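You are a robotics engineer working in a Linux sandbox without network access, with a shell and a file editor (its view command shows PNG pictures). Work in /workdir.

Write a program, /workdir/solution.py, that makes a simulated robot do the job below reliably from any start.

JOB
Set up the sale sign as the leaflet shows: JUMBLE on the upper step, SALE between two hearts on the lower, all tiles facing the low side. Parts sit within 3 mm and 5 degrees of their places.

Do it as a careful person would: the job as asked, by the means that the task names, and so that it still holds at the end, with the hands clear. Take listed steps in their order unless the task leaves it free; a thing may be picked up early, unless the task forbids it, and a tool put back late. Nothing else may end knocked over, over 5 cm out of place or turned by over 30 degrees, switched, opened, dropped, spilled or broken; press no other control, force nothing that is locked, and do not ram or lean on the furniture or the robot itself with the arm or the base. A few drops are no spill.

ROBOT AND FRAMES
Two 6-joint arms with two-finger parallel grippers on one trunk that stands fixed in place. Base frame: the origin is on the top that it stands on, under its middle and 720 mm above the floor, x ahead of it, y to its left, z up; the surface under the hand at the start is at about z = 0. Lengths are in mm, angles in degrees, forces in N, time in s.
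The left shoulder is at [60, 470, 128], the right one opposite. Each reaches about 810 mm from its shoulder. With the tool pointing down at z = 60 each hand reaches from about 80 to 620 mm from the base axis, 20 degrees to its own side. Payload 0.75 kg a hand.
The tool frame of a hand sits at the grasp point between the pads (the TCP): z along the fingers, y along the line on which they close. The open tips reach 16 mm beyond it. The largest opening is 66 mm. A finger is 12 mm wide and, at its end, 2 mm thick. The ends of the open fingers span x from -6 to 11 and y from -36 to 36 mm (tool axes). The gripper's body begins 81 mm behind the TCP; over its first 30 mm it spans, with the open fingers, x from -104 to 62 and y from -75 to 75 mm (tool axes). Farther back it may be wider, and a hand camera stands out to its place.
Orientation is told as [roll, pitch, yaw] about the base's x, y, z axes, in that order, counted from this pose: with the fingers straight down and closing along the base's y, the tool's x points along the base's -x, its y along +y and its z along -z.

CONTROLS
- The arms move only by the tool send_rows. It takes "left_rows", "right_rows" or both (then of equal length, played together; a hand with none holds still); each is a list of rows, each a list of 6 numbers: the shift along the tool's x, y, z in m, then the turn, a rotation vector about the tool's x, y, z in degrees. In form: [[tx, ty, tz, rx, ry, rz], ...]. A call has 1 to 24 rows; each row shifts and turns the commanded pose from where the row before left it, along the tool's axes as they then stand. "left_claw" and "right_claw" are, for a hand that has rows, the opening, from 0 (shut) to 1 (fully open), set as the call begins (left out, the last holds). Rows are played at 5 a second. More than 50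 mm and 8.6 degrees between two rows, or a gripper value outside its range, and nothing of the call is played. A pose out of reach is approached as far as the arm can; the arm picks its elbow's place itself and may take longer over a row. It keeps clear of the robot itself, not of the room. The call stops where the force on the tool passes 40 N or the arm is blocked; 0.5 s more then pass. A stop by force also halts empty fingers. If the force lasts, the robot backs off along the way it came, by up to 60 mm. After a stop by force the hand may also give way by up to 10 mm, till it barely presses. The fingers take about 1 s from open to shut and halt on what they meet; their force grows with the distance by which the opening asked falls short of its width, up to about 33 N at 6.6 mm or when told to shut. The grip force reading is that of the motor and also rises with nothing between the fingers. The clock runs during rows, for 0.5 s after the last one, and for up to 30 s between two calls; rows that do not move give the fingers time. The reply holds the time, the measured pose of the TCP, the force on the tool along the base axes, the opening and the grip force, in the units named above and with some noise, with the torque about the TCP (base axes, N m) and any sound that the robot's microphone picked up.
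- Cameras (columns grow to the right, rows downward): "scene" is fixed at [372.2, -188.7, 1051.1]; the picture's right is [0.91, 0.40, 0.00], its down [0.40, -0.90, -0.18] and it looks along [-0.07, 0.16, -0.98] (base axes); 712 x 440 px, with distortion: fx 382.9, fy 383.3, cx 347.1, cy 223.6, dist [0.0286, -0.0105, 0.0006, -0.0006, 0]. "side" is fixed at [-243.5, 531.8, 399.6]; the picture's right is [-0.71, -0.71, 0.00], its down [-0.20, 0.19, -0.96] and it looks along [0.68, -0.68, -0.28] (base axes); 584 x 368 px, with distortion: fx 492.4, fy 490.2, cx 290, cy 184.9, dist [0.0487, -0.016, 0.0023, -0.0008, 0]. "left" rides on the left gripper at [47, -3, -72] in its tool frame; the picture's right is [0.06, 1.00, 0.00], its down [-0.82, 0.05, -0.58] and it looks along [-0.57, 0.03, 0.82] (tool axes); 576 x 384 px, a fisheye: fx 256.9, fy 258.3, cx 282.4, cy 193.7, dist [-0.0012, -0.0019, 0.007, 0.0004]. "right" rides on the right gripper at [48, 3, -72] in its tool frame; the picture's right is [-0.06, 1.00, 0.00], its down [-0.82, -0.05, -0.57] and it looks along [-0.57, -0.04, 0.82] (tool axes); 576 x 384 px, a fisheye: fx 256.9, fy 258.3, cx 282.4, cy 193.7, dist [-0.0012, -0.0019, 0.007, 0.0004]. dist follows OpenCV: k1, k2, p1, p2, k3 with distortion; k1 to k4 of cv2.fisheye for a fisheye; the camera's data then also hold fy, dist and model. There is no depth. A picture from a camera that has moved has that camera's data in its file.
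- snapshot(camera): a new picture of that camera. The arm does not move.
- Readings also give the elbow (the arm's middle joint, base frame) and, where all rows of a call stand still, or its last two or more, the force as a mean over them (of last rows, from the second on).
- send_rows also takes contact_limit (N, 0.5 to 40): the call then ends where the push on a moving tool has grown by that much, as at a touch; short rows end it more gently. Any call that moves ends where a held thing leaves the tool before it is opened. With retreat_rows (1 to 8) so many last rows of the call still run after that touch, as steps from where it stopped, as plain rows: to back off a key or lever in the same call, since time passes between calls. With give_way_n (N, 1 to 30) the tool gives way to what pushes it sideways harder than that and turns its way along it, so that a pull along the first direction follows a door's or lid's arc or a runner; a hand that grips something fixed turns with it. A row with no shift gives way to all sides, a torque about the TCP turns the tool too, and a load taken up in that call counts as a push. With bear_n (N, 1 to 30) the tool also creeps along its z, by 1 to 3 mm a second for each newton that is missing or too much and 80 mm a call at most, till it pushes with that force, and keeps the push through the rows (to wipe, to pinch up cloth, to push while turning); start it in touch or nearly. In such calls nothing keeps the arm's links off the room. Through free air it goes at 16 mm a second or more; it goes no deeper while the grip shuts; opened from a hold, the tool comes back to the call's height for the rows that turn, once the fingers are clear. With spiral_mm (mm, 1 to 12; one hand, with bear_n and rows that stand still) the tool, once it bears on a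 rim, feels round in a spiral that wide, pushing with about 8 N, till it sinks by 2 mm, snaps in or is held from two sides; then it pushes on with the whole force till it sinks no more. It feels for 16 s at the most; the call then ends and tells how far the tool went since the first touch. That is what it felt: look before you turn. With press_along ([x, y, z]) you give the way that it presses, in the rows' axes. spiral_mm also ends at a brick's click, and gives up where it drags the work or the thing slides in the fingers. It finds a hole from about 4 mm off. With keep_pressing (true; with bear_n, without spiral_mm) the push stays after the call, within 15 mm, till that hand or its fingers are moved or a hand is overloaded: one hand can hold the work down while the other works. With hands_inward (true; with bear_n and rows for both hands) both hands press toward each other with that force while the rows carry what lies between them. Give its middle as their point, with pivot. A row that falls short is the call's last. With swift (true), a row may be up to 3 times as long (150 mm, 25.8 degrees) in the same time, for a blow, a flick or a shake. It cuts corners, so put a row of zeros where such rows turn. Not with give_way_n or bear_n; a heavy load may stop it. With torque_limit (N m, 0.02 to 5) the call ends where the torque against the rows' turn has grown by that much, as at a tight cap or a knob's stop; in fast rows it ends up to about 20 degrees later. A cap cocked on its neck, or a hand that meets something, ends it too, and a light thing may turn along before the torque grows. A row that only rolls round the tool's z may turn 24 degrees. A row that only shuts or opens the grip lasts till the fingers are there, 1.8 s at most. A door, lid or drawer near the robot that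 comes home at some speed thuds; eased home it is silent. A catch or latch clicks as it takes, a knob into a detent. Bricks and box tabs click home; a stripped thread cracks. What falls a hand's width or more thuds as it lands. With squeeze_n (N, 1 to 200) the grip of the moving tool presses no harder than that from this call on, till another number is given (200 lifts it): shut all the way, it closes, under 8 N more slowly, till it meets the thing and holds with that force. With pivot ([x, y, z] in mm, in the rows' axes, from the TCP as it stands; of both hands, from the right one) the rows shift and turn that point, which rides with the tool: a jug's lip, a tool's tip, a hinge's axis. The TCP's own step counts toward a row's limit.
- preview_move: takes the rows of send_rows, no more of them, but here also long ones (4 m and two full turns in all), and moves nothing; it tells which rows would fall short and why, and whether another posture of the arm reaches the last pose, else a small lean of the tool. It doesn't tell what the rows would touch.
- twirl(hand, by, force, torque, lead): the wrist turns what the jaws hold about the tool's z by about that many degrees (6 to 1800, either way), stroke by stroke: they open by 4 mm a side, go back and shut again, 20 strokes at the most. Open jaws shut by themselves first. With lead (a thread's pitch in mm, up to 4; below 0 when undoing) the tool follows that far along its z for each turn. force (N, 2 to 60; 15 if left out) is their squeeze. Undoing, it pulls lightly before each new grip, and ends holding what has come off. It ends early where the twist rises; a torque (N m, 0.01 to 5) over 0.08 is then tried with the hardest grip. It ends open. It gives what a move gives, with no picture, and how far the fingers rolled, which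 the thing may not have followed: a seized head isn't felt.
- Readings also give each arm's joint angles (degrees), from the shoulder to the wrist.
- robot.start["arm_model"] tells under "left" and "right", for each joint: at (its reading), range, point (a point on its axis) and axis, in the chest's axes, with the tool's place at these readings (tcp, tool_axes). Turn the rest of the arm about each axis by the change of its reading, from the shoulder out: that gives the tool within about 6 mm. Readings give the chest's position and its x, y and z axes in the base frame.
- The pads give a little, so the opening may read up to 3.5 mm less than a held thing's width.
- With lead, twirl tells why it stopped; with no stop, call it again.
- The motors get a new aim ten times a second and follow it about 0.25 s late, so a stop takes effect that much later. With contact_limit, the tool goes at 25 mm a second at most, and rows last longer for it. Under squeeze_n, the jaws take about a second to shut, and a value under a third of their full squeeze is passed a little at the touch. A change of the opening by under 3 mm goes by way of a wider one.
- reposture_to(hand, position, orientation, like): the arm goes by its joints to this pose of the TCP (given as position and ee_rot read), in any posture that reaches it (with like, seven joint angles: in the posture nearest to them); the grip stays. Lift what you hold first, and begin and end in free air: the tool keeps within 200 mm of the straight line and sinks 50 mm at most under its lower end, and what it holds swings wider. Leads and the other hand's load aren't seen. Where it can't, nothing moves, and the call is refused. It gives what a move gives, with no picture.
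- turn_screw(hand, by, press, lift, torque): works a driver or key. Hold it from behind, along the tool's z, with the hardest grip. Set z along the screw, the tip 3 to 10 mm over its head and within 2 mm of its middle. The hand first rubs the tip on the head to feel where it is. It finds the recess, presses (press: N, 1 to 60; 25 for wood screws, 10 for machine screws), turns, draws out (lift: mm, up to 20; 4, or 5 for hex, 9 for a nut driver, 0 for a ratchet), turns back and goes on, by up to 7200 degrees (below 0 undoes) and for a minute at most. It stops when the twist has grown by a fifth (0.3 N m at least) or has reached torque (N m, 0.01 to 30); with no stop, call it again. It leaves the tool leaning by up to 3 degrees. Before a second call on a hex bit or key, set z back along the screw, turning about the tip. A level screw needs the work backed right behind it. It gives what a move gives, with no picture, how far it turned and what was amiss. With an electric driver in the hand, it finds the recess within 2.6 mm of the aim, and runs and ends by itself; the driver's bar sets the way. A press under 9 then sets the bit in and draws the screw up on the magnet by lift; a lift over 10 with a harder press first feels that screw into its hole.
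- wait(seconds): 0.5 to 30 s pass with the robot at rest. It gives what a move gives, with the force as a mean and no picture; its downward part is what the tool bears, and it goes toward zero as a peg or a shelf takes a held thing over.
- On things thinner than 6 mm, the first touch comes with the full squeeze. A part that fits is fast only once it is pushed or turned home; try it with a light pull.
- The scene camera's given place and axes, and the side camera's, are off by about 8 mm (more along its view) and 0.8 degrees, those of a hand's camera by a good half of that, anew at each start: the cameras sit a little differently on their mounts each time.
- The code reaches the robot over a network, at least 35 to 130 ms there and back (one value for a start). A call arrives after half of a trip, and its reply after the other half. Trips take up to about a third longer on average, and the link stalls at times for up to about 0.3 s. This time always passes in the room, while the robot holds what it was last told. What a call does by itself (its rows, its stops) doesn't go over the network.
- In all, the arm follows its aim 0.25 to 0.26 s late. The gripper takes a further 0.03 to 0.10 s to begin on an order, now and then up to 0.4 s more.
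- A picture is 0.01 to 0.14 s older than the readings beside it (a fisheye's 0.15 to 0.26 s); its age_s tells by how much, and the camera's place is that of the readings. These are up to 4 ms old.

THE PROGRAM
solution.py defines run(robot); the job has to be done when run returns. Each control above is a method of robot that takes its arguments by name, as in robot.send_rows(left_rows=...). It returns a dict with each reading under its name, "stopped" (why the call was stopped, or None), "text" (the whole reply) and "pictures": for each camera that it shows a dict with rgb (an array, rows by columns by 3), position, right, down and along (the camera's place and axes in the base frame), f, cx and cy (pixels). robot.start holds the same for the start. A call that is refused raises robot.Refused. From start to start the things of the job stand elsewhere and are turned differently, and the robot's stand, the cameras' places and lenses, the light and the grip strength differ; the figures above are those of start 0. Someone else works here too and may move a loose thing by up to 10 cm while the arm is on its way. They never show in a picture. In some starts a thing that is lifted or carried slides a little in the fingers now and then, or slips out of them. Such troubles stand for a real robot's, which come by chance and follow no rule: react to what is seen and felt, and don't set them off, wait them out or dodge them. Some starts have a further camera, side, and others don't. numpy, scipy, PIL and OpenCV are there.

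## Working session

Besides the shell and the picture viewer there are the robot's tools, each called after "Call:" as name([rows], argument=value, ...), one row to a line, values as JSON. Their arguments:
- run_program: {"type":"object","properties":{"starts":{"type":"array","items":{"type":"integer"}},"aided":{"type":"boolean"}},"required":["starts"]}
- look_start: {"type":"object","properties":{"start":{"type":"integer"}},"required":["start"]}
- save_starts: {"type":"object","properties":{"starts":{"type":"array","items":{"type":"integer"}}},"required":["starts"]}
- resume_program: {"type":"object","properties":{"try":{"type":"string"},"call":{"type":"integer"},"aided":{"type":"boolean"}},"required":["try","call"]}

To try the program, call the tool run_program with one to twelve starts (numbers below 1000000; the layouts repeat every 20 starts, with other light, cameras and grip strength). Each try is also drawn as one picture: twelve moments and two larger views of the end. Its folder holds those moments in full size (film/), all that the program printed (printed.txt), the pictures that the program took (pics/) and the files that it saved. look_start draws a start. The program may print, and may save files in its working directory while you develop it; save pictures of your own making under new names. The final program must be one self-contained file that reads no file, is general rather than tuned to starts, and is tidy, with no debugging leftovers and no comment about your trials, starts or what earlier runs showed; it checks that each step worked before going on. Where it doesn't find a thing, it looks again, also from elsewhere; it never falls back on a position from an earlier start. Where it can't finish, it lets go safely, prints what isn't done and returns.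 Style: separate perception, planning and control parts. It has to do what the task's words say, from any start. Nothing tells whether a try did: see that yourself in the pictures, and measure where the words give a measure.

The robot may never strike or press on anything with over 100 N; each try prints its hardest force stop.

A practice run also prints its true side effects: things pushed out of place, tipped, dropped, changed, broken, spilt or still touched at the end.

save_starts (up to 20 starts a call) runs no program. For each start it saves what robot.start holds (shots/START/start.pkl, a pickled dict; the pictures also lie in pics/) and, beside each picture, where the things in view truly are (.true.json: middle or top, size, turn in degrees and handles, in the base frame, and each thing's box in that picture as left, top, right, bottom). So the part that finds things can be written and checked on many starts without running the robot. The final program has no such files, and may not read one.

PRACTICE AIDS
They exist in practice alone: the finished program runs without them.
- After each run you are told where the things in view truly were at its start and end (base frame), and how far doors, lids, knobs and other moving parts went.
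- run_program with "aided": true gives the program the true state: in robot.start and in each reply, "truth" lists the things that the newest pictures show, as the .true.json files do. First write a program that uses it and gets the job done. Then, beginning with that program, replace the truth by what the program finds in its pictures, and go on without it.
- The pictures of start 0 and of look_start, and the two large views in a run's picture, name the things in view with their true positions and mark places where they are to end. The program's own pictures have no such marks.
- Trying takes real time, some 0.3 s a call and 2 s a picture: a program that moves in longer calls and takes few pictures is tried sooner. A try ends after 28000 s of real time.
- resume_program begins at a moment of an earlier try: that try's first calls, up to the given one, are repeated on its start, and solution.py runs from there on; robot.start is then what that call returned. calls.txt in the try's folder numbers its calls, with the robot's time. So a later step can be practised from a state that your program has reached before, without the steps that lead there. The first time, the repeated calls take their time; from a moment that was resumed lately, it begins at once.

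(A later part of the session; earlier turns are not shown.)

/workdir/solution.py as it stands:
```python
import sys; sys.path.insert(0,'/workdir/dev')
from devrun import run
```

View /workdir/m1.png

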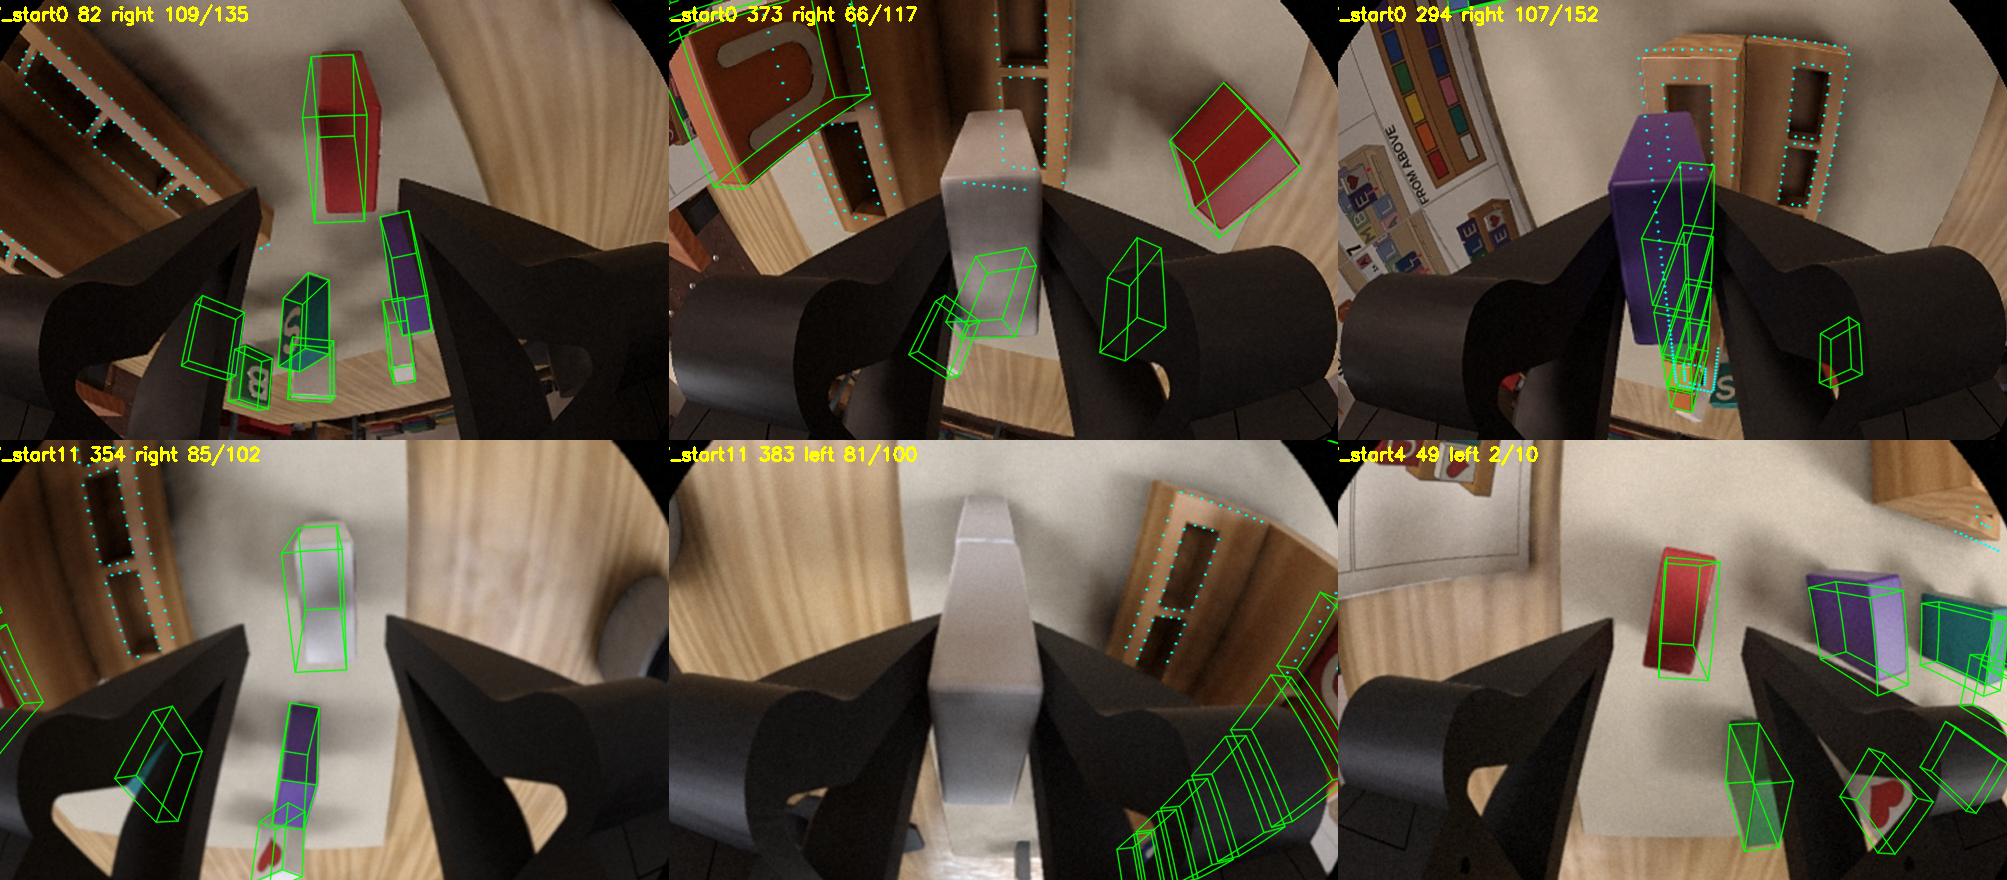

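```bash
cd /workdir && wc -l src/*.py && cat build.sh && ls dev runs
```

```text
   16 src/00_head.py
   83 src/10_geometry.py
  227 src/20_model.py
  222 src/30_vision.py
  109 src/35_stand.py
  238 src/37_tiles.py
  194 src/39_scene.py
  265 src/50_plan.py
   91 src/60_control.py
  294 src/70_job.py
 1739 total
#!/bin/bash
# builds lib.py (all parts); "final" also writes solution.py
cd /workdir; cat src/*.py > dev/lib.py
if [ "$1" = final ]; then cp dev/lib.py solution.py; fi
dev:
__pycache__
base.py
cal1.pkl
cal1.py
cal2.py
cal3.pkl
cal3.py
col1.pkl
col1.py
devrun.py
fing.py
fit0.py
fit1.py
fr1.py
gl1.py
lib.py
mkset.py
rec.py
set1.pkl
startposes.pkl
t_bear.py
t_plan.py
t_start.py
t_tiles.py
tools.py
v.py
x1.py
x2.py
x3.py

runs:
002_start5
003_start0
004_start4
004_start6
004_start7
005_start12
005_start4
006_start12
006_start4
006_start9
007_start0
007_start11
007_start4
```

```bash
cd /workdir && cat src/00_head.py src/10_geometry.py src/20_model.py
```

```text
"""Sets up the JUMBLE SALE sign: twelve tiles go into the pockets of a stepped stand.

The arms' readings are off by millimetres and degrees, so every grasp and every insertion is
aimed by the hand camera, which sees tile, fingers and pocket in one picture.

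Parts: geometry, things and arm model, perception, planning, control, the job.
Lengths are in mm, angles in degrees; poses are 4 x 4 matrices.
"""
import itertools
from dataclasses import dataclass, field

import cv2
import numpy as np
from scipy.optimize import least_squares
from scipy.spatial.transform import Rotation


# ======================================================================================
# Geometry
# ======================================================================================

inverse = np.linalg.inv


def frame(position=(0, 0, 0), rotation=np.eye(3)):
    """Pose(s) from position(s) and rotation matrices."""
    position, rotation = np.asarray(position, float), np.asarray(rotation, float)
    pose = np.zeros(np.broadcast_shapes(position.shape[:-1], rotation.shape[:-2]) + (4, 4))
    pose[..., :3, :3], pose[..., :3, 3], pose[..., 3, 3] = rotation, position, 1
    return pose


def turn(axis, angle):
    """Rotation matrices about the x (0), y (1) or z (2) axis."""
    angle = np.radians(angle)
    i, j = (axis + 1) % 3, (axis + 2) % 3
    matrix = np.zeros(np.shape(angle) + (3, 3))
    matrix[..., axis, axis] = 1
    matrix[..., i, i] = matrix[..., j, j] = np.cos(angle)
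    matrix[..., j, i], matrix[..., i, j] = np.sin(angle), -np.sin(angle)
    return matrix


def twist(vector):
    """Pose(s) from a shift and a rotation vector."""
    vector = np.asarray(vector, float)
    return frame(vector[..., :3], Rotation.from_rotvec(vector[..., 3:], degrees=True).as_matrix())


def untwist(pose):
    rotation = Rotation.from_matrix(pose[..., :3, :3]).as_rotvec(degrees=True)
    return np.concatenate([pose[..., :3, 3], rotation], -1)


def place(pose, points):
    """The points (n x 3), carried by the pose(s)."""
    return points @ np.swapaxes(pose[..., :3, :3], -1, -2) + pose[..., None, :3, 3]


def raised(pose, height):
    return frame((0, 0, height)) @ pose


def unit(vectors):
    return vectors / (np.linalg.norm(vectors, axis=-1, keepdims=True) + 1e-9)


def distance(first, second):
    return float(np.linalg.norm(first[:3, 3] - second[:3, 3]))


def angle_between(first, second):
    return float(np.linalg.norm(untwist(inverse(first) @ second)[3:]))


def heading(vector):
    return float(np.degrees(np.arctan2(vector[1], vector[0])))


@dataclass
class Box:
    pose: np.ndarray
    half: np.ndarray

    def clearance(self, points):
        """Distance of each point from the box; negative inside."""
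        beyond = np.abs(place(inverse(self.pose), points)) - self.half
        return np.linalg.norm(np.maximum(beyond, 0), axis=-1) + np.minimum(beyond.max(-1), 0)

    def hides(self, eye, points, margin=0.0):
        """Which of the points the box, grown by the margin, hides from the eye."""
        into_box = inverse(self.pose)
        start = place(into_box, eye[None])
        run = place(into_box, points) - start
        run = np.where(np.abs(run) < 1e-9, 1e-9, run)
        near, far = (-self.half - margin - start) / run, (self.half + margin - start) / run
        enter, leave = np.minimum(near, far).max(-1), np.maximum(near, far).min(-1)
        return (enter < leave) & (enter < 1) & (leave > 0)


# ======================================================================================
# The things and the arms
# ======================================================================================

BOARD_TOP = 12.0
BOARD_HALF = np.array([190.0, 380.0])

# A tile's axes: x from its face to its back, y to the reader's left, z to its top.
TILE_HALF = np.array([9.0, 21.0, 30.0])

# The stand's axes: x from the low side to the high side, y to the reader's left, z = 0 on the table.
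STAND_HALF = np.array([47.3, 154.0])
RISER_X = 7.9
POCKET_PITCH = 48.0
POCKET_HALF_WIDTH = 21.7
POCKET_DEPTH = 14.0


@dataclass(frozen=True)
class Step:
    name: str
    pocket_x: float
    pocket_half_thickness: float
    top: float
    from_x: float
    to_x: float


UPPER = Step("upper", 27.5, 10.2, 90.0, RISER_X, STAND_HALF[0])
LOWER = Step("lower", -28.6, 9.75, 39.9, -STAND_HALF[0], RISER_X)


@dataclass(frozen=True)
class Pocket:
    step: Step
    index: int
    letter: str
    colour: str

    def __str__(self):
        return f"{self.letter} in pocket {self.index + 1} of the {self.step.name} step"

    @property
    def mouth(self):
        """The middle of the opening, in the stand's frame."""
        return np.array([self.step.pocket_x, (2.5 - self.index) * POCKET_PITCH, self.step.top])

    @property
    def seat(self):
        """The pose of a tile that is home, in the stand's frame."""
        return frame(self.mouth + [0, 0, TILE_HALF[2] - POCKET_DEPTH])


COLOUR_OF = {"J": "red", "U": "orange", "M": "yellow", "B": "green", "L": "blue", "E": "purple",
             "S": "teal", "A": "pink", "heart": "white"}

# In the order of the leaflet's steps.
POCKETS = [Pocket(step, index, letter, COLOUR_OF[letter])
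           for step, letters in ((UPPER, "JUMBLE"), (LOWER, ["heart", *"SALE", "heart"]))
           for index, letter in enumerate(letters)]


def stand_boxes(stand):
    return [Box(stand @ frame(((step.from_x + step.to_x) / 2, 0, (step.top + BOARD_TOP) / 2)),
                np.array([(step.to_x - step.from_x) / 2, STAND_HALF[1], (step.top - BOARD_TOP) / 2]))
            for step in (UPPER, LOWER)]


FULL_OPENING = 66.0
TOOL_DOWN = np.diag([-1.0, 1.0, -1.0])
MOUNT_SPREAD = np.array([3, 3, 6, 0.8, 0.8, 0.8])     # of a hand camera's given pose, in its own axes

# The lines of a finger that the hand camera sees against the background, in tool axes with y
# counted outward from the jaw: start, end, and the way into the finger.
FINGER_LINES = np.array([[[8.68, 2.57, 16.0], [14.97, 15.57, -15.0], [-1, 0, -1]],
                         [[8.0, -0.24, 16.88], [-1.0, 0.02, 16.7], [0, 1, 0]],
                         [[-1.54, 0.04, 16.0], [-16.26, 4.03, -25.0], [0, 1, 0]]])


# A finger's cross sections: z, x from, x to, thickness. Then the gripper's body: lower and upper corners.
FINGER_SECTIONS = np.array([[-81, -32, 32, 25], [-55, -30, 38, 25], [-35, -22, 25, 22], [-15, -13, 15, 15.6],
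                            [16.5, -1.5, 8.7, 2.6]])
HAND_BLOCKS = np.array([[[-32, -75, -111], [32, 75, -81]], [[30, -20, -100], [66, 20, -58]],
                        [[-104, -38, -125], [-30, 38, -84]], [[-50, -50, -230], [50, 50, -111]]])


def surface_points(low, high, spacing=15):
    """Points on the faces of a box."""
    axes = [np.linspace(a, b, int(np.ceil((b - a) / spacing)) + 1) for a, b in zip(low, high)]
    grid = np.stack(np.meshgrid(*axes), -1).reshape(-1, 3)
    return grid[(np.isclose(grid, low) | np.isclose(grid, high)).any(1)]


BODY_POINTS = np.vstack([surface_points(low, high, 18 if high[2] > -100 else 40) for low, high in HAND_BLOCKS])
TILE_POINTS = surface_points(-TILE_HALF, TILE_HALF, 12)


def hand_points(opening):
    """Points on the outside of the gripper, in tool axes."""
    points = [BODY_POINTS]
    for z in np.linspace(FINGER_SECTIONS[0, 0], FINGER_SECTIONS[-1, 0], 12):
        start, end, thickness = (np.interp(z, FINGER_SECTIONS[:, 0], column) for column in FINGER_SECTIONS.T[1:])
        across = [side * (opening / 2 + out) for side in (-1, 1) for out in (0, thickness)]
        points.append(list(itertools.product(np.linspace(start, end, 2 + int((end - start) / 20)), across, [z])))
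    return np.vstack(points)


def tool_reading(reply, hand):
    rotation = Rotation.from_euler("xyz", reply[f"{hand}_ee_rot"], degrees=True).as_matrix()
    return frame(reply[f"{hand}_position"], rotation @ TOOL_DOWN)


class Kinematics:
    """The arm as its readings tell it: six joints, the last three meeting in the wrist."""

    def __init__(self, start, hand):
        model = start["arm_model"][hand]
        shoulder, elbow, wrist = (np.array(model["point"][i]) for i in (1, 3, 5))
        self.shoulder = shoulder + start["chest position"]
        self.sense = float(np.sign(model["axis"][0][2]))
        self.limits = np.delete(model["range"], 2, axis=0)
        at = np.delete(model["at"], 2)
        self.upper_arm = (turn(2, self.sense * at[0]) @ turn(1, at[1])).T @ (elbow - shoulder) * [1, 0, 1]
        self.forearm = np.linalg.norm(wrist - elbow)
        self.hand = np.linalg.norm(model["tcp"] - wrist)

    def tool(self, joints):
        q = np.moveaxis(np.asarray(joints, float), -1, 0)
        swing = turn(2, self.sense * q[0])
        forearm = swing @ turn(1, q[1] + q[2])
        tool = forearm @ turn(2, self.sense * q[3]) @ turn(1, q[4]) @ turn(2, self.sense * q[5])
        elbow = self.shoulder + swing @ turn(1, q[1]) @ self.upper_arm
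        return frame(elbow + forearm[..., 2] * self.forearm + tool[..., 2] * self.hand, tool)

    def joints(self, tool):
        """Elbow-up joint angles for the pose(s); NaN where the wrist is out of reach."""
        wrist = tool[..., :3, 3] - tool[..., :3, 2] * self.hand - self.shoulder
        span, upper, fore = np.linalg.norm(wrist, axis=-1), np.linalg.norm(self.upper_arm), self.forearm
        with np.errstate(invalid="ignore"):
            lean = np.degrees(np.arccos(wrist[..., 2] / span))
            at_shoulder = np.degrees(np.arccos((upper ** 2 + span ** 2 - fore ** 2) / (2 * upper * span)))
            at_wrist = np.degrees(np.arccos((fore ** 2 + span ** 2 - upper ** 2) / (2 * fore * span)))
        swing = np.degrees(np.arctan2(wrist[..., 1], wrist[..., 0]))
        shoulder = lean - at_shoulder - heading(self.upper_arm[[2, 0]])
        rest = np.swapaxes(turn(2, swing) @ turn(1, lean + at_wrist), -1, -2) @ tool[..., :3, :3]
        roll = np.degrees(np.arctan2(rest[..., 1, 2], rest[..., 0, 2]))
        bend = np.degrees(np.arccos(np.clip(rest[..., 2, 2], -1, 1)))
        spin = np.degrees(np.arctan2(rest[..., 2, 1], -rest[..., 2, 0]))
        return np.stack([self.sense * swing, shoulder, lean + at_wrist - shoulder,
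                         self.sense * roll, bend, self.sense * spin], -1)


class Calibration:
    """Where tool and camera truly are at given joint readings, learnt from what the camera sees.

    The unknowns are the joints' zero errors, the pose of the arm's foot, the camera's mount, and
    how far the anchor (the stand, where it was first seen) is shifted and turned on the table.
    """

    PRIOR = np.array([2, 1.5, 1.5, 4, 2.5, 2.5, 6, 6, 5, 0.8, 1.0, 1.5, *MOUNT_SPREAD, 8, 8, 3])
    MODEL_NOISE = np.array([0.4, 0.4, 0.4, 0.1, 0.1, 0.1])

    def __init__(self, kinematics, given_mount):
        self.kinematics, self.given_mount = kinematics, given_mount
        self.foot = frame(kinematics.shoulder * [1, 1, 0])
        self.anchor = frame((350, 0, 0))
        self.sightings = []
        self.mount_sighting = None
        self.adopt(np.zeros(len(self.PRIOR)))
        self.covariance = np.diag(self.PRIOR ** 2)

    def adopt(self, unknowns):
        self.unknowns = unknowns
        self.zero_errors, self.base, self.mount = self.unpack(unknowns)

    def unpack(self, unknowns):
        slip = self.anchor @ frame((*unknowns[18:20], 0), turn(2, unknowns[20])) @ inverse(self.anchor)
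        return (unknowns[:6], slip @ self.foot @ twist(unknowns[6:12]) @ inverse(self.foot),
                self.given_mount @ twist(unknowns[12:18]))

    def tool(self, joints):
        return self.base @ self.kinematics.tool(joints + self.zero_errors)

    def camera(self, joints, unknowns=None):
        zero_errors, base, mount = self.unpack(self.unknowns if unknowns is None else unknowns)
        return base @ self.kinematics.tool(joints + zero_errors) @ mount

    def joints(self, tool):
        return self.kinematics.joints(inverse(self.base) @ tool) - self.zero_errors

    def camera_covariance(self, joints):
        """Of the camera's pose, in its own axes."""
        back = inverse(self.camera(joints))
        slopes = np.array([untwist(back @ self.camera(joints, self.unknowns + 0.01 * step)) / 0.01
                           for step in np.eye(len(self.PRIOR))]).T
        return slopes @ self.covariance @ slopes.T + np.diag(self.MODEL_NOISE ** 2)

    def learn_mount(self, mount, covariance):
        self.mount_sighting = (inverse(mount), self.weights(covariance))
        self.solve()

    def learn_camera(self, joints, camera, covariance):
        weights = self.weights(covariance + np.diag(self.MODEL_NOISE ** 2))
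        self.sightings.append((joints, inverse(camera), weights))
        self.solve()

    @staticmethod
    def weights(covariance):
        return inverse(np.linalg.cholesky(covariance))

    def solve(self):
        if self.sightings:
            joints, seen, weights = (np.array(column) for column in zip(*self.sightings))

        def misfit(unknowns):
            parts = [unknowns / self.PRIOR]
            if self.mount_sighting:
                parts.append(self.mount_sighting[1] @ untwist(self.mount_sighting[0] @ self.unpack(unknowns)[2]))
            if self.sightings:
                errors = untwist(seen @ self.camera(joints, unknowns))
                parts.append((weights @ errors[..., None]).ravel())
            return np.concatenate(parts)

        result = least_squares(misfit, self.unknowns, loss="soft_l1", f_scale=2.5, xtol=1e-4, max_nfev=12)
        self.adopt(result.x)
        self.covariance = inverse(result.jac.T @ result.jac + np.diag(0.01 / self.PRIOR ** 2))
```

```bash
cd /workdir && cat src/30_vision.py src/35_stand.py
```

```text
# ======================================================================================
# Perception: pictures and fitting a model's edges to them
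# ======================================================================================

def sample(image, pixels):
    """The image at the pixels (... x 2), interpolated; zero outside of it."""
    flat = pixels.reshape(-1, 2).astype(np.float32)
    padded = np.zeros((len(flat) // 1000 * 1000 + 1000, 2), np.float32)
    padded[:len(flat)] = flat
    values = cv2.remap(image, padded.reshape(-1, 1000, 2), None, cv2.INTER_LINEAR, borderValue=0)
    return values.reshape(-1, *image.shape[2:])[:len(flat)].reshape(*pixels.shape[:-1], *image.shape[2:])


def blurred(image, sigma):
    return cv2.GaussianBlur(image, (0, 0), sigma)


class Picture:
    """One picture, with its lens and the best known pose of its camera."""

    FISHEYE_FIELD = 1.09

    def __init__(self, data):
        self.rgb = np.asarray(data["rgb"], np.float32)
        axes = np.array([data["right"], data["down"], data["along"]], float).T
        self.pose = frame(data["position"], Rotation.from_matrix(axes).as_matrix())
        self.joints = None      # of the arm that carries the camera
        self.stand = None       # the stand's fit, if it shows
        self.focal = np.array([data["f"], data.get("fy", data["f"])], float)
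        self.centre = np.array([data["cx"], data["cy"]], float)
        self.lens = np.zeros(5)
        self.lens[:len(data.get("dist", ()))] = data.get("dist", ())
        self.fisheye = data.get("model") == "fisheye"
        self.clear = np.zeros(self.rgb.shape[:2], np.float32)
        self.clear[2:-2, 2:-2] = 1
        if self.fisheye:
            self.clear[np.linalg.norm((self.grid() - self.centre) / self.focal, axis=-1) > self.FISHEYE_FIELD] = 0

    @property
    def eye(self):
        return self.pose[:3, 3]

    def grid(self):
        rows, columns = np.indices(self.rgb.shape[:2])
        return np.stack([columns, rows], -1).astype(np.float32)

    def project(self, points):
        """Pixels of points that are given in the camera's axes."""
        k, x, y, z = self.lens, points[..., 0], points[..., 1], points[..., 2]
        if self.fisheye:
            radius = np.hypot(x, y) + 1e-9
            angle = np.arctan2(radius, z)
            square = np.minimum(angle * angle, 2.0)
            scale = angle * (1 + square * (k[0] + square * (k[1] + square * (k[2] + square * k[3])))) / radius
            return points[..., :2] * scale[..., None] * self.focal + self.centre
        x, y = x / np.maximum(z, 1), y / np.maximum(z, 1)
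        square = np.minimum(x * x + y * y, 2.0)
        scale = 1 + square * (k[0] + square * (k[1] + square * k[4]))
        return np.stack([x * scale + 2 * k[2] * x * y + k[3] * (square + 2 * x * x),
                         y * scale + k[2] * (square + 2 * y * y) + 2 * k[3] * x * y], -1) * self.focal + self.centre

    def pixels(self, points):
        """Pixels of points that are given in the world."""
        return self.project(place(inverse(self.pose), points))

    def ground(self, pixels, height):
        """The points at that height which the pixels show."""
        wanted = (pixels - self.centre) / self.focal
        aim = wanted.copy()
        for _ in range(5):
            angle = np.linalg.norm(aim, axis=-1, keepdims=True) + 1e-9
            forward = np.cos(angle) if self.fisheye else np.ones_like(angle)
            rays = np.concatenate([aim * np.sin(angle) / angle if self.fisheye else aim, forward], -1)
            aim = aim + wanted - (self.project(rays * 1000) - self.centre) / self.focal
        rays = rays @ self.pose[:3, :3].T
        return self.eye + rays * (height - self.eye[2]) / np.minimum(rays[..., 2:], -0.02)

    def middle(self):
        """The point on the board round which a hand camera sees best."""
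        return self.ground(self.centre[None] * [1, 0.6], BOARD_TOP + TILE_HALF[2])[0]

    def shows(self, points, boxes=(), margin=0.0):
        """Which points of the world are in the clear part of the picture and behind none of the boxes."""
        seen = sample(self.clear, self.pixels(points)) > 0.99
        for box in boxes:
            seen &= ~box.hides(self.eye, points, margin)
        return seen

    def mask_fingers(self, mount, opening):
        """Takes the fingers, and all that lies below them in the picture, out of the clear part."""
        fingers = np.zeros(self.clear.shape, np.uint8)
        outer, inner = FINGER_LINES[0, :2], FINGER_LINES[2, :2]
        along = np.linspace(0, 1, 8)[:, None]
        outline = np.vstack([outer[0] + (outer[1] - outer[0]) * along[::-1] * (1.1 + opening / 110),
                             inner[0] + (inner[1] - inner[0]) * along * 2.4])
        for side in (-1, 1):
            pixels = self.project(place(inverse(mount), (outline + [0, opening / 2, 0]) * [1, side, 1]))
            border = self.centre[0] + side * 500
            closing = [[pixels[-1, 0], 900], [border, 900], [border, pixels[0, 1] + 10]]
            cv2.fillPoly(fingers, [np.round(np.vstack([pixels, closing])).astype(np.int32)], 1)
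        self.clear[cv2.dilate(fingers, np.ones((7, 7), np.uint8)) > 0] = 0


@dataclass
class Edges:
    """Points on a model's edges. Where `brighter` is set, the side that `inward` points to is the brighter."""
    points: np.ndarray
    tangents: np.ndarray
    inward: np.ndarray
    brighter: np.ndarray

    @classmethod
    def along(cls, lines):
        """From lines (start, end, inward, brighter, number of points)."""
        rows = [(np.add(start, np.subtract(end, start) * (i + 1) / (count + 1)), unit(np.subtract(end, start)),
                 inward, brighter) for start, end, inward, brighter, count in lines for i in range(count)]
        return cls(*(np.array(column) for column in zip(*rows)))

    def only(self, chosen):
        return Edges(self.points[chosen], self.tangents[chosen], self.inward[chosen], self.brighter[chosen])


@dataclass
class Fit:
    pose: np.ndarray
    covariance: np.ndarray
    matched: int
    tried: int

    @property
    def share(self):
        return self.matched / max(self.tried, 1)


def find_edges(picture, pose, edges, reach):
    """Looks across each model edge for the step in the picture: its pixel, the normal, and if it is there."""
    pixels = picture.project(place(pose, edges.points))
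    tangents = unit(picture.project(place(pose, edges.points + edges.tangents)) - pixels)
    normals = tangents[:, ::-1] * [1, -1]
    inward = picture.project(place(pose, edges.points + edges.inward)) - pixels
    normals *= np.where((inward * normals).sum(1) < 0, -1, 1)[:, None]
    offsets = np.arange(-reach - 1.25, reach + 1.3, 0.5)
    across = pixels[:, None] + offsets[:, None] * normals[:, None]
    profile = np.mean([sample(picture.rgb, across + shift * tangents[:, None]) for shift in (-1.2, 0, 1.2)], 0)
    rise, offsets = profile[:, 3:] - profile[:, :-3], (offsets[3:] + offsets[:-3]) / 2
    strength = np.where(edges.brighter[:, None], rise.sum(2) / np.sqrt(3), np.linalg.norm(rise, axis=2))
    before, middle, after = strength[:, :-2], strength[:, 1:-1], strength[:, 2:]
    peaks = np.where((middle >= before) & (middle >= after), middle, 0)
    best = np.argmax(peaks * np.exp(-0.5 * (offsets[1:-1] / reach) ** 2), axis=1)
    rows = np.arange(len(best))
    before, middle, after = before[rows, best], middle[rows, best], after[rows, best]
    offset = offsets[best + 1] + 0.25 * np.clip((before - after) / (before - 2 * middle + after - 1e-6), -1, 1)
    offset += np.where(edges.brighter, GLARE, 0)
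    return pixels + offset[:, None] * normals, normals, peaks[rows, best] > FAINTEST_EDGE


GLARE = 0.27            # pixels by which a bright area seems to spread
FAINTEST_EDGE = 5.0     # grey levels
EDGE_NOISE = 0.9        # pixels; generous, since neighbouring points err alike


def fit_edges(picture, guess, edges_at, pivot, prior, reaches, expected=None):
    """Moves a model's pose (in the camera's axes) till its edges lie on those of the picture.

    edges_at(pose) gives the edges in view. The pose may differ from `expected` (else from the guess)
    by a twist in the pivot's frame with the covariance `prior`.
    """
    rest = inverse(pivot) @ (guess if expected is None else expected)
    change = untwist(inverse(pivot) @ guess @ inverse(rest))
    stiffness = inverse(prior)
    information, matched, tried = np.zeros((6, 6)), 0, 0
    for reach in reaches:
        edges = edges_at(pivot @ twist(change) @ rest)
        tried = len(edges.points)
        if tried < 6:
            break
        targets, normals, found = find_edges(picture, pivot @ twist(change) @ rest, edges, reach)
        for tolerance in (reach / 2, reach / 3, reach / 4, reach / 4):
            poses = pivot @ twist(change + np.vstack([np.zeros(6), 0.01 * np.eye(6)])) @ rest
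            gaps = ((picture.project(place(poses, edges.points)) - targets) * normals).sum(-1)
            slopes = (gaps[1:] - gaps[0]).T / 0.01
            weights = found / (1 + (gaps[0] / tolerance) ** 2) / EDGE_NOISE ** 2
            information = slopes.T @ (slopes * weights[:, None])
            change = change - np.linalg.solve(information + stiffness,
                                              slopes.T @ (weights * gaps[0]) + stiffness @ change)
        matched = int((found & (np.abs(gaps[0]) < 0.9)).sum())
    return Fit(pivot @ twist(change) @ rest, inverse(information + 1e-3 * stiffness), matched, tried)


def search(score, starts, spread, rounds=6, count=300):
    """The best parameters near the starts (n x k), by random search that narrows round the leaders."""
    random = np.random.default_rng(0)
    tries = starts
    for _ in range(rounds):
        leaders = tries[np.argsort(-score(tries))[:12]]
        steps = random.normal(size=(count, len(spread))) @ spread
        tries = np.vstack([leaders, leaders[random.integers(0, len(leaders), count)] + steps])
        spread = spread * 0.62
    scores = score(tries)
    return tries[np.argmax(scores)], float(scores.max())


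def see_mount(picture, given_mount, opening):
    """The camera's pose on the hand, from the outline of the open fingers; with its covariance."""
    edges = Edges.along([((start + [0, opening / 2, 0]) * [1, side, 1], (end + [0, opening / 2, 0]) * [1, side, 1],
                          -inward * [1, side, 1], True, count)
                         for side in (-1, 1) for (start, end, inward), count in zip(FINGER_LINES, (16, 4, 16))])
    shade = np.log(blurred(picture.rgb.max(2), 1.5) + 10)

    def score(changes):
        poses = twist(changes) @ inverse(given_mount)
        outside, inside = (sample(shade, picture.project(place(poses, edges.points + side * edges.inward)))
                           for side in (1, -1))
        return np.tanh(2 * (outside - inside)).sum(-1)

    spread = np.diag(MOUNT_SPREAD)
    change, _ = search(score, np.random.default_rng(0).normal(size=(1500, 6)) @ spread, spread * 0.4)
    fit = fit_edges(picture, twist(change) @ inverse(given_mount), lambda pose: edges, np.eye(4), spread ** 2,
                    (4, 2, 2), expected=inverse(given_mount))
    return (inverse(fit.pose), fit.covariance) if fit.share > 0.6 else None


# ======================================================================================
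# Perception: the board and the stand
# ======================================================================================

def plan_view(picture, image, height, scale=4.0):
    """The image as seen from straight above, for things at that height; and each cell's x, y."""
    cells = np.stack(np.meshgrid(np.arange(-100, 900, scale), np.arange(-800, 800, scale)), -1)
    pixels = picture.pixels(np.concatenate([cells, np.full_like(cells[..., :1], height)], -1))
    return sample(image * picture.clear, pixels), cells


def rectangle_response(view, half, yaw, rim, scale=4.0):
    """Mean of the view within a rectangle about each cell, less its mean in a rim round that."""
    size = int((np.linalg.norm(half) + rim) / scale)
    offsets = np.stack(np.meshgrid(*[np.arange(-size, size + 1) * scale] * 2), -1)
    beyond = (np.abs(offsets @ turn(2, yaw)[:2, :2]) - half).max(-1)
    inside, round_it = beyond < 0, (beyond >= 0) & (beyond < rim)
    return cv2.filter2D(view, -1, inside / inside.sum() - round_it / round_it.sum(), borderType=cv2.BORDER_CONSTANT)


def woodiness(picture):
    """+1 for the colour of wood, -1 for cream and grey, 0 for what is too dark to tell."""
    rgb = blurred(picture.rgb, 1.0) + 5
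    warmth = np.log(rgb[..., 0] / rgb[..., 2])
    lit = (rgb.max(2) > 0.5 * np.median(rgb.max(2)[picture.clear > 0])) & (picture.clear > 0)
    return (np.clip((warmth - np.percentile(warmth[lit], 15) - 0.25) / 0.12, -1, 1) * lit).astype(np.float32)


def rough_stand(picture):
    """The stand as a wooden oblong amid cream, to some 20 mm and up to half a turn; or None."""
    view, cells = plan_view(picture, woodiness(picture), 55)
    best = (0.4, None)
    for yaw in range(-90, 90, 3):
        response = rectangle_response(view, STAND_HALF + 4, yaw, 25)
        if response.max() > best[0]:
            best = (response.max(), frame((*cells.reshape(-1, 2)[response.argmax()], 0), turn(2, yaw)))
    return best[1]


def board_under(pictures, stand):
    """The pose of the board's middle, which lies square to the stand."""
    views = [plan_view(picture, -woodiness(picture), BOARD_TOP) for picture in pictures]
    view, cells = np.clip(sum(view for view, _ in views), -1, 1), views[0][1]
    response = rectangle_response(view, BOARD_HALF, heading(stand[:, 0]), 20)
    off_stand = np.abs((cells - stand[:2, 3]) @ stand[:2, :2])
    response[(off_stand > BOARD_HALF - STAND_HALF).any(-1)] = -np.inf
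    return frame((*cells.reshape(-1, 2)[response.argmax()], 0), stand[:3, :3])


def stand_edges(open_pockets):
    """The rims of the open pockets and the outer edges of both steps' tops."""
    lines = []
    for pocket in open_pockets:
        half = np.array([pocket.step.pocket_half_thickness, POCKET_HALF_WIDTH, 0])
        for side in (-1, 1):
            lines.append((pocket.mouth + half * [side, -1, 0], pocket.mouth + half * [side, 1, 0], (side, 0, 0), True, 13))
            lines.append((pocket.mouth + half * [-1, side, 0], pocket.mouth + half * [1, side, 0], (0, side, 0), True, 7))
    end = STAND_HALF[1]
    for x, z, inward, brighter in ((UPPER.to_x, UPPER.top, -1, False), (RISER_X, UPPER.top, 1, True),
                                   (LOWER.from_x, LOWER.top, 1, False)):
        lines.append(((x, -end, z), (x, end, z), (inward, 0, 0), brighter, 90))
    for step, side in itertools.product((UPPER, LOWER), (-1, 1)):
        lines.append(((step.from_x, side * end, step.top), (step.to_x, side * end, step.top), (0, -side, 0), False, 20))
    return Edges.along(lines)


def see_stand(picture, stand, prior, open_pockets, boxes):
    """Fits the stand, expected at that pose, to the picture.

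    prior is the covariance of the camera's pose relative to the stand; boxes may be in the way.
    The fit's pose is the stand's in the camera's axes.
    """
    edges = stand_edges(open_pockets)
    points = place(stand, edges.points)
    near_enough = np.arange(len(points)) * 0.618 % 1 < 130 / np.linalg.norm(points - picture.eye, axis=1)
    hidden = stand_boxes(stand)[0].hides(picture.eye, points, 1.5) & (edges.points[:, 2] < UPPER.top)
    edges = edges.only(near_enough & ~hidden)
    expected = inverse(picture.pose) @ stand

    def in_view(pose):
        return edges.only(picture.shows(place(picture.pose @ pose, edges.points), boxes, 1.5))

    hidden = np.zeros(len(edges.points), bool)
    for box in boxes:
        hidden |= box.hides(picture.eye, place(stand, edges.points))
    rims = edges.only(~hidden).only(slice(None, None, 2))
    shade = np.log(blurred(picture.rgb, 1.2) + 8)
    shade = np.dstack([shade[..., 0], shade[..., 0] - shade[..., 2], picture.clear])

    def score(changes):
        poses = twist(changes) @ expected
        on, off = (sample(shade, picture.project(place(poses, rims.points + shift * rims.inward))) for shift in (2.2, -3))
        contrast = np.where(rims.brighter, on[..., 0] - off[..., 0], on[..., 1] - off[..., 1])
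        surprise = (changes @ inverse(prior) * changes).sum(-1)
        return (np.tanh(2.5 * contrast) * on[..., 2] * off[..., 2]).sum(-1) - 0.15 * surprise

    spread = np.linalg.cholesky(prior).T
    count = 4000 if np.trace(prior[3:, 3:]) > 2 else 400
    change, _ = search(score, np.random.default_rng(0).normal(size=(count, 6)) @ spread * 1.2, spread * 0.4,
                       rounds=8 if count > 1000 else 3)
    return fit_edges(picture, twist(change) @ expected, in_view, np.eye(4), prior, (4, 3, 2, 2), expected=expected)


def slide_covariance(camera, stand, shift, angle):
    """What a slide of the stand on the board means for the camera's pose relative to it, in camera axes."""
    seen = inverse(camera) @ stand
    slides = untwist(seen @ twist(0.01 * np.eye(6)[[0, 1, 5]]) @ inverse(seen)) * 100 * [[shift], [shift], [angle]]
    return slides.T @ slides
```

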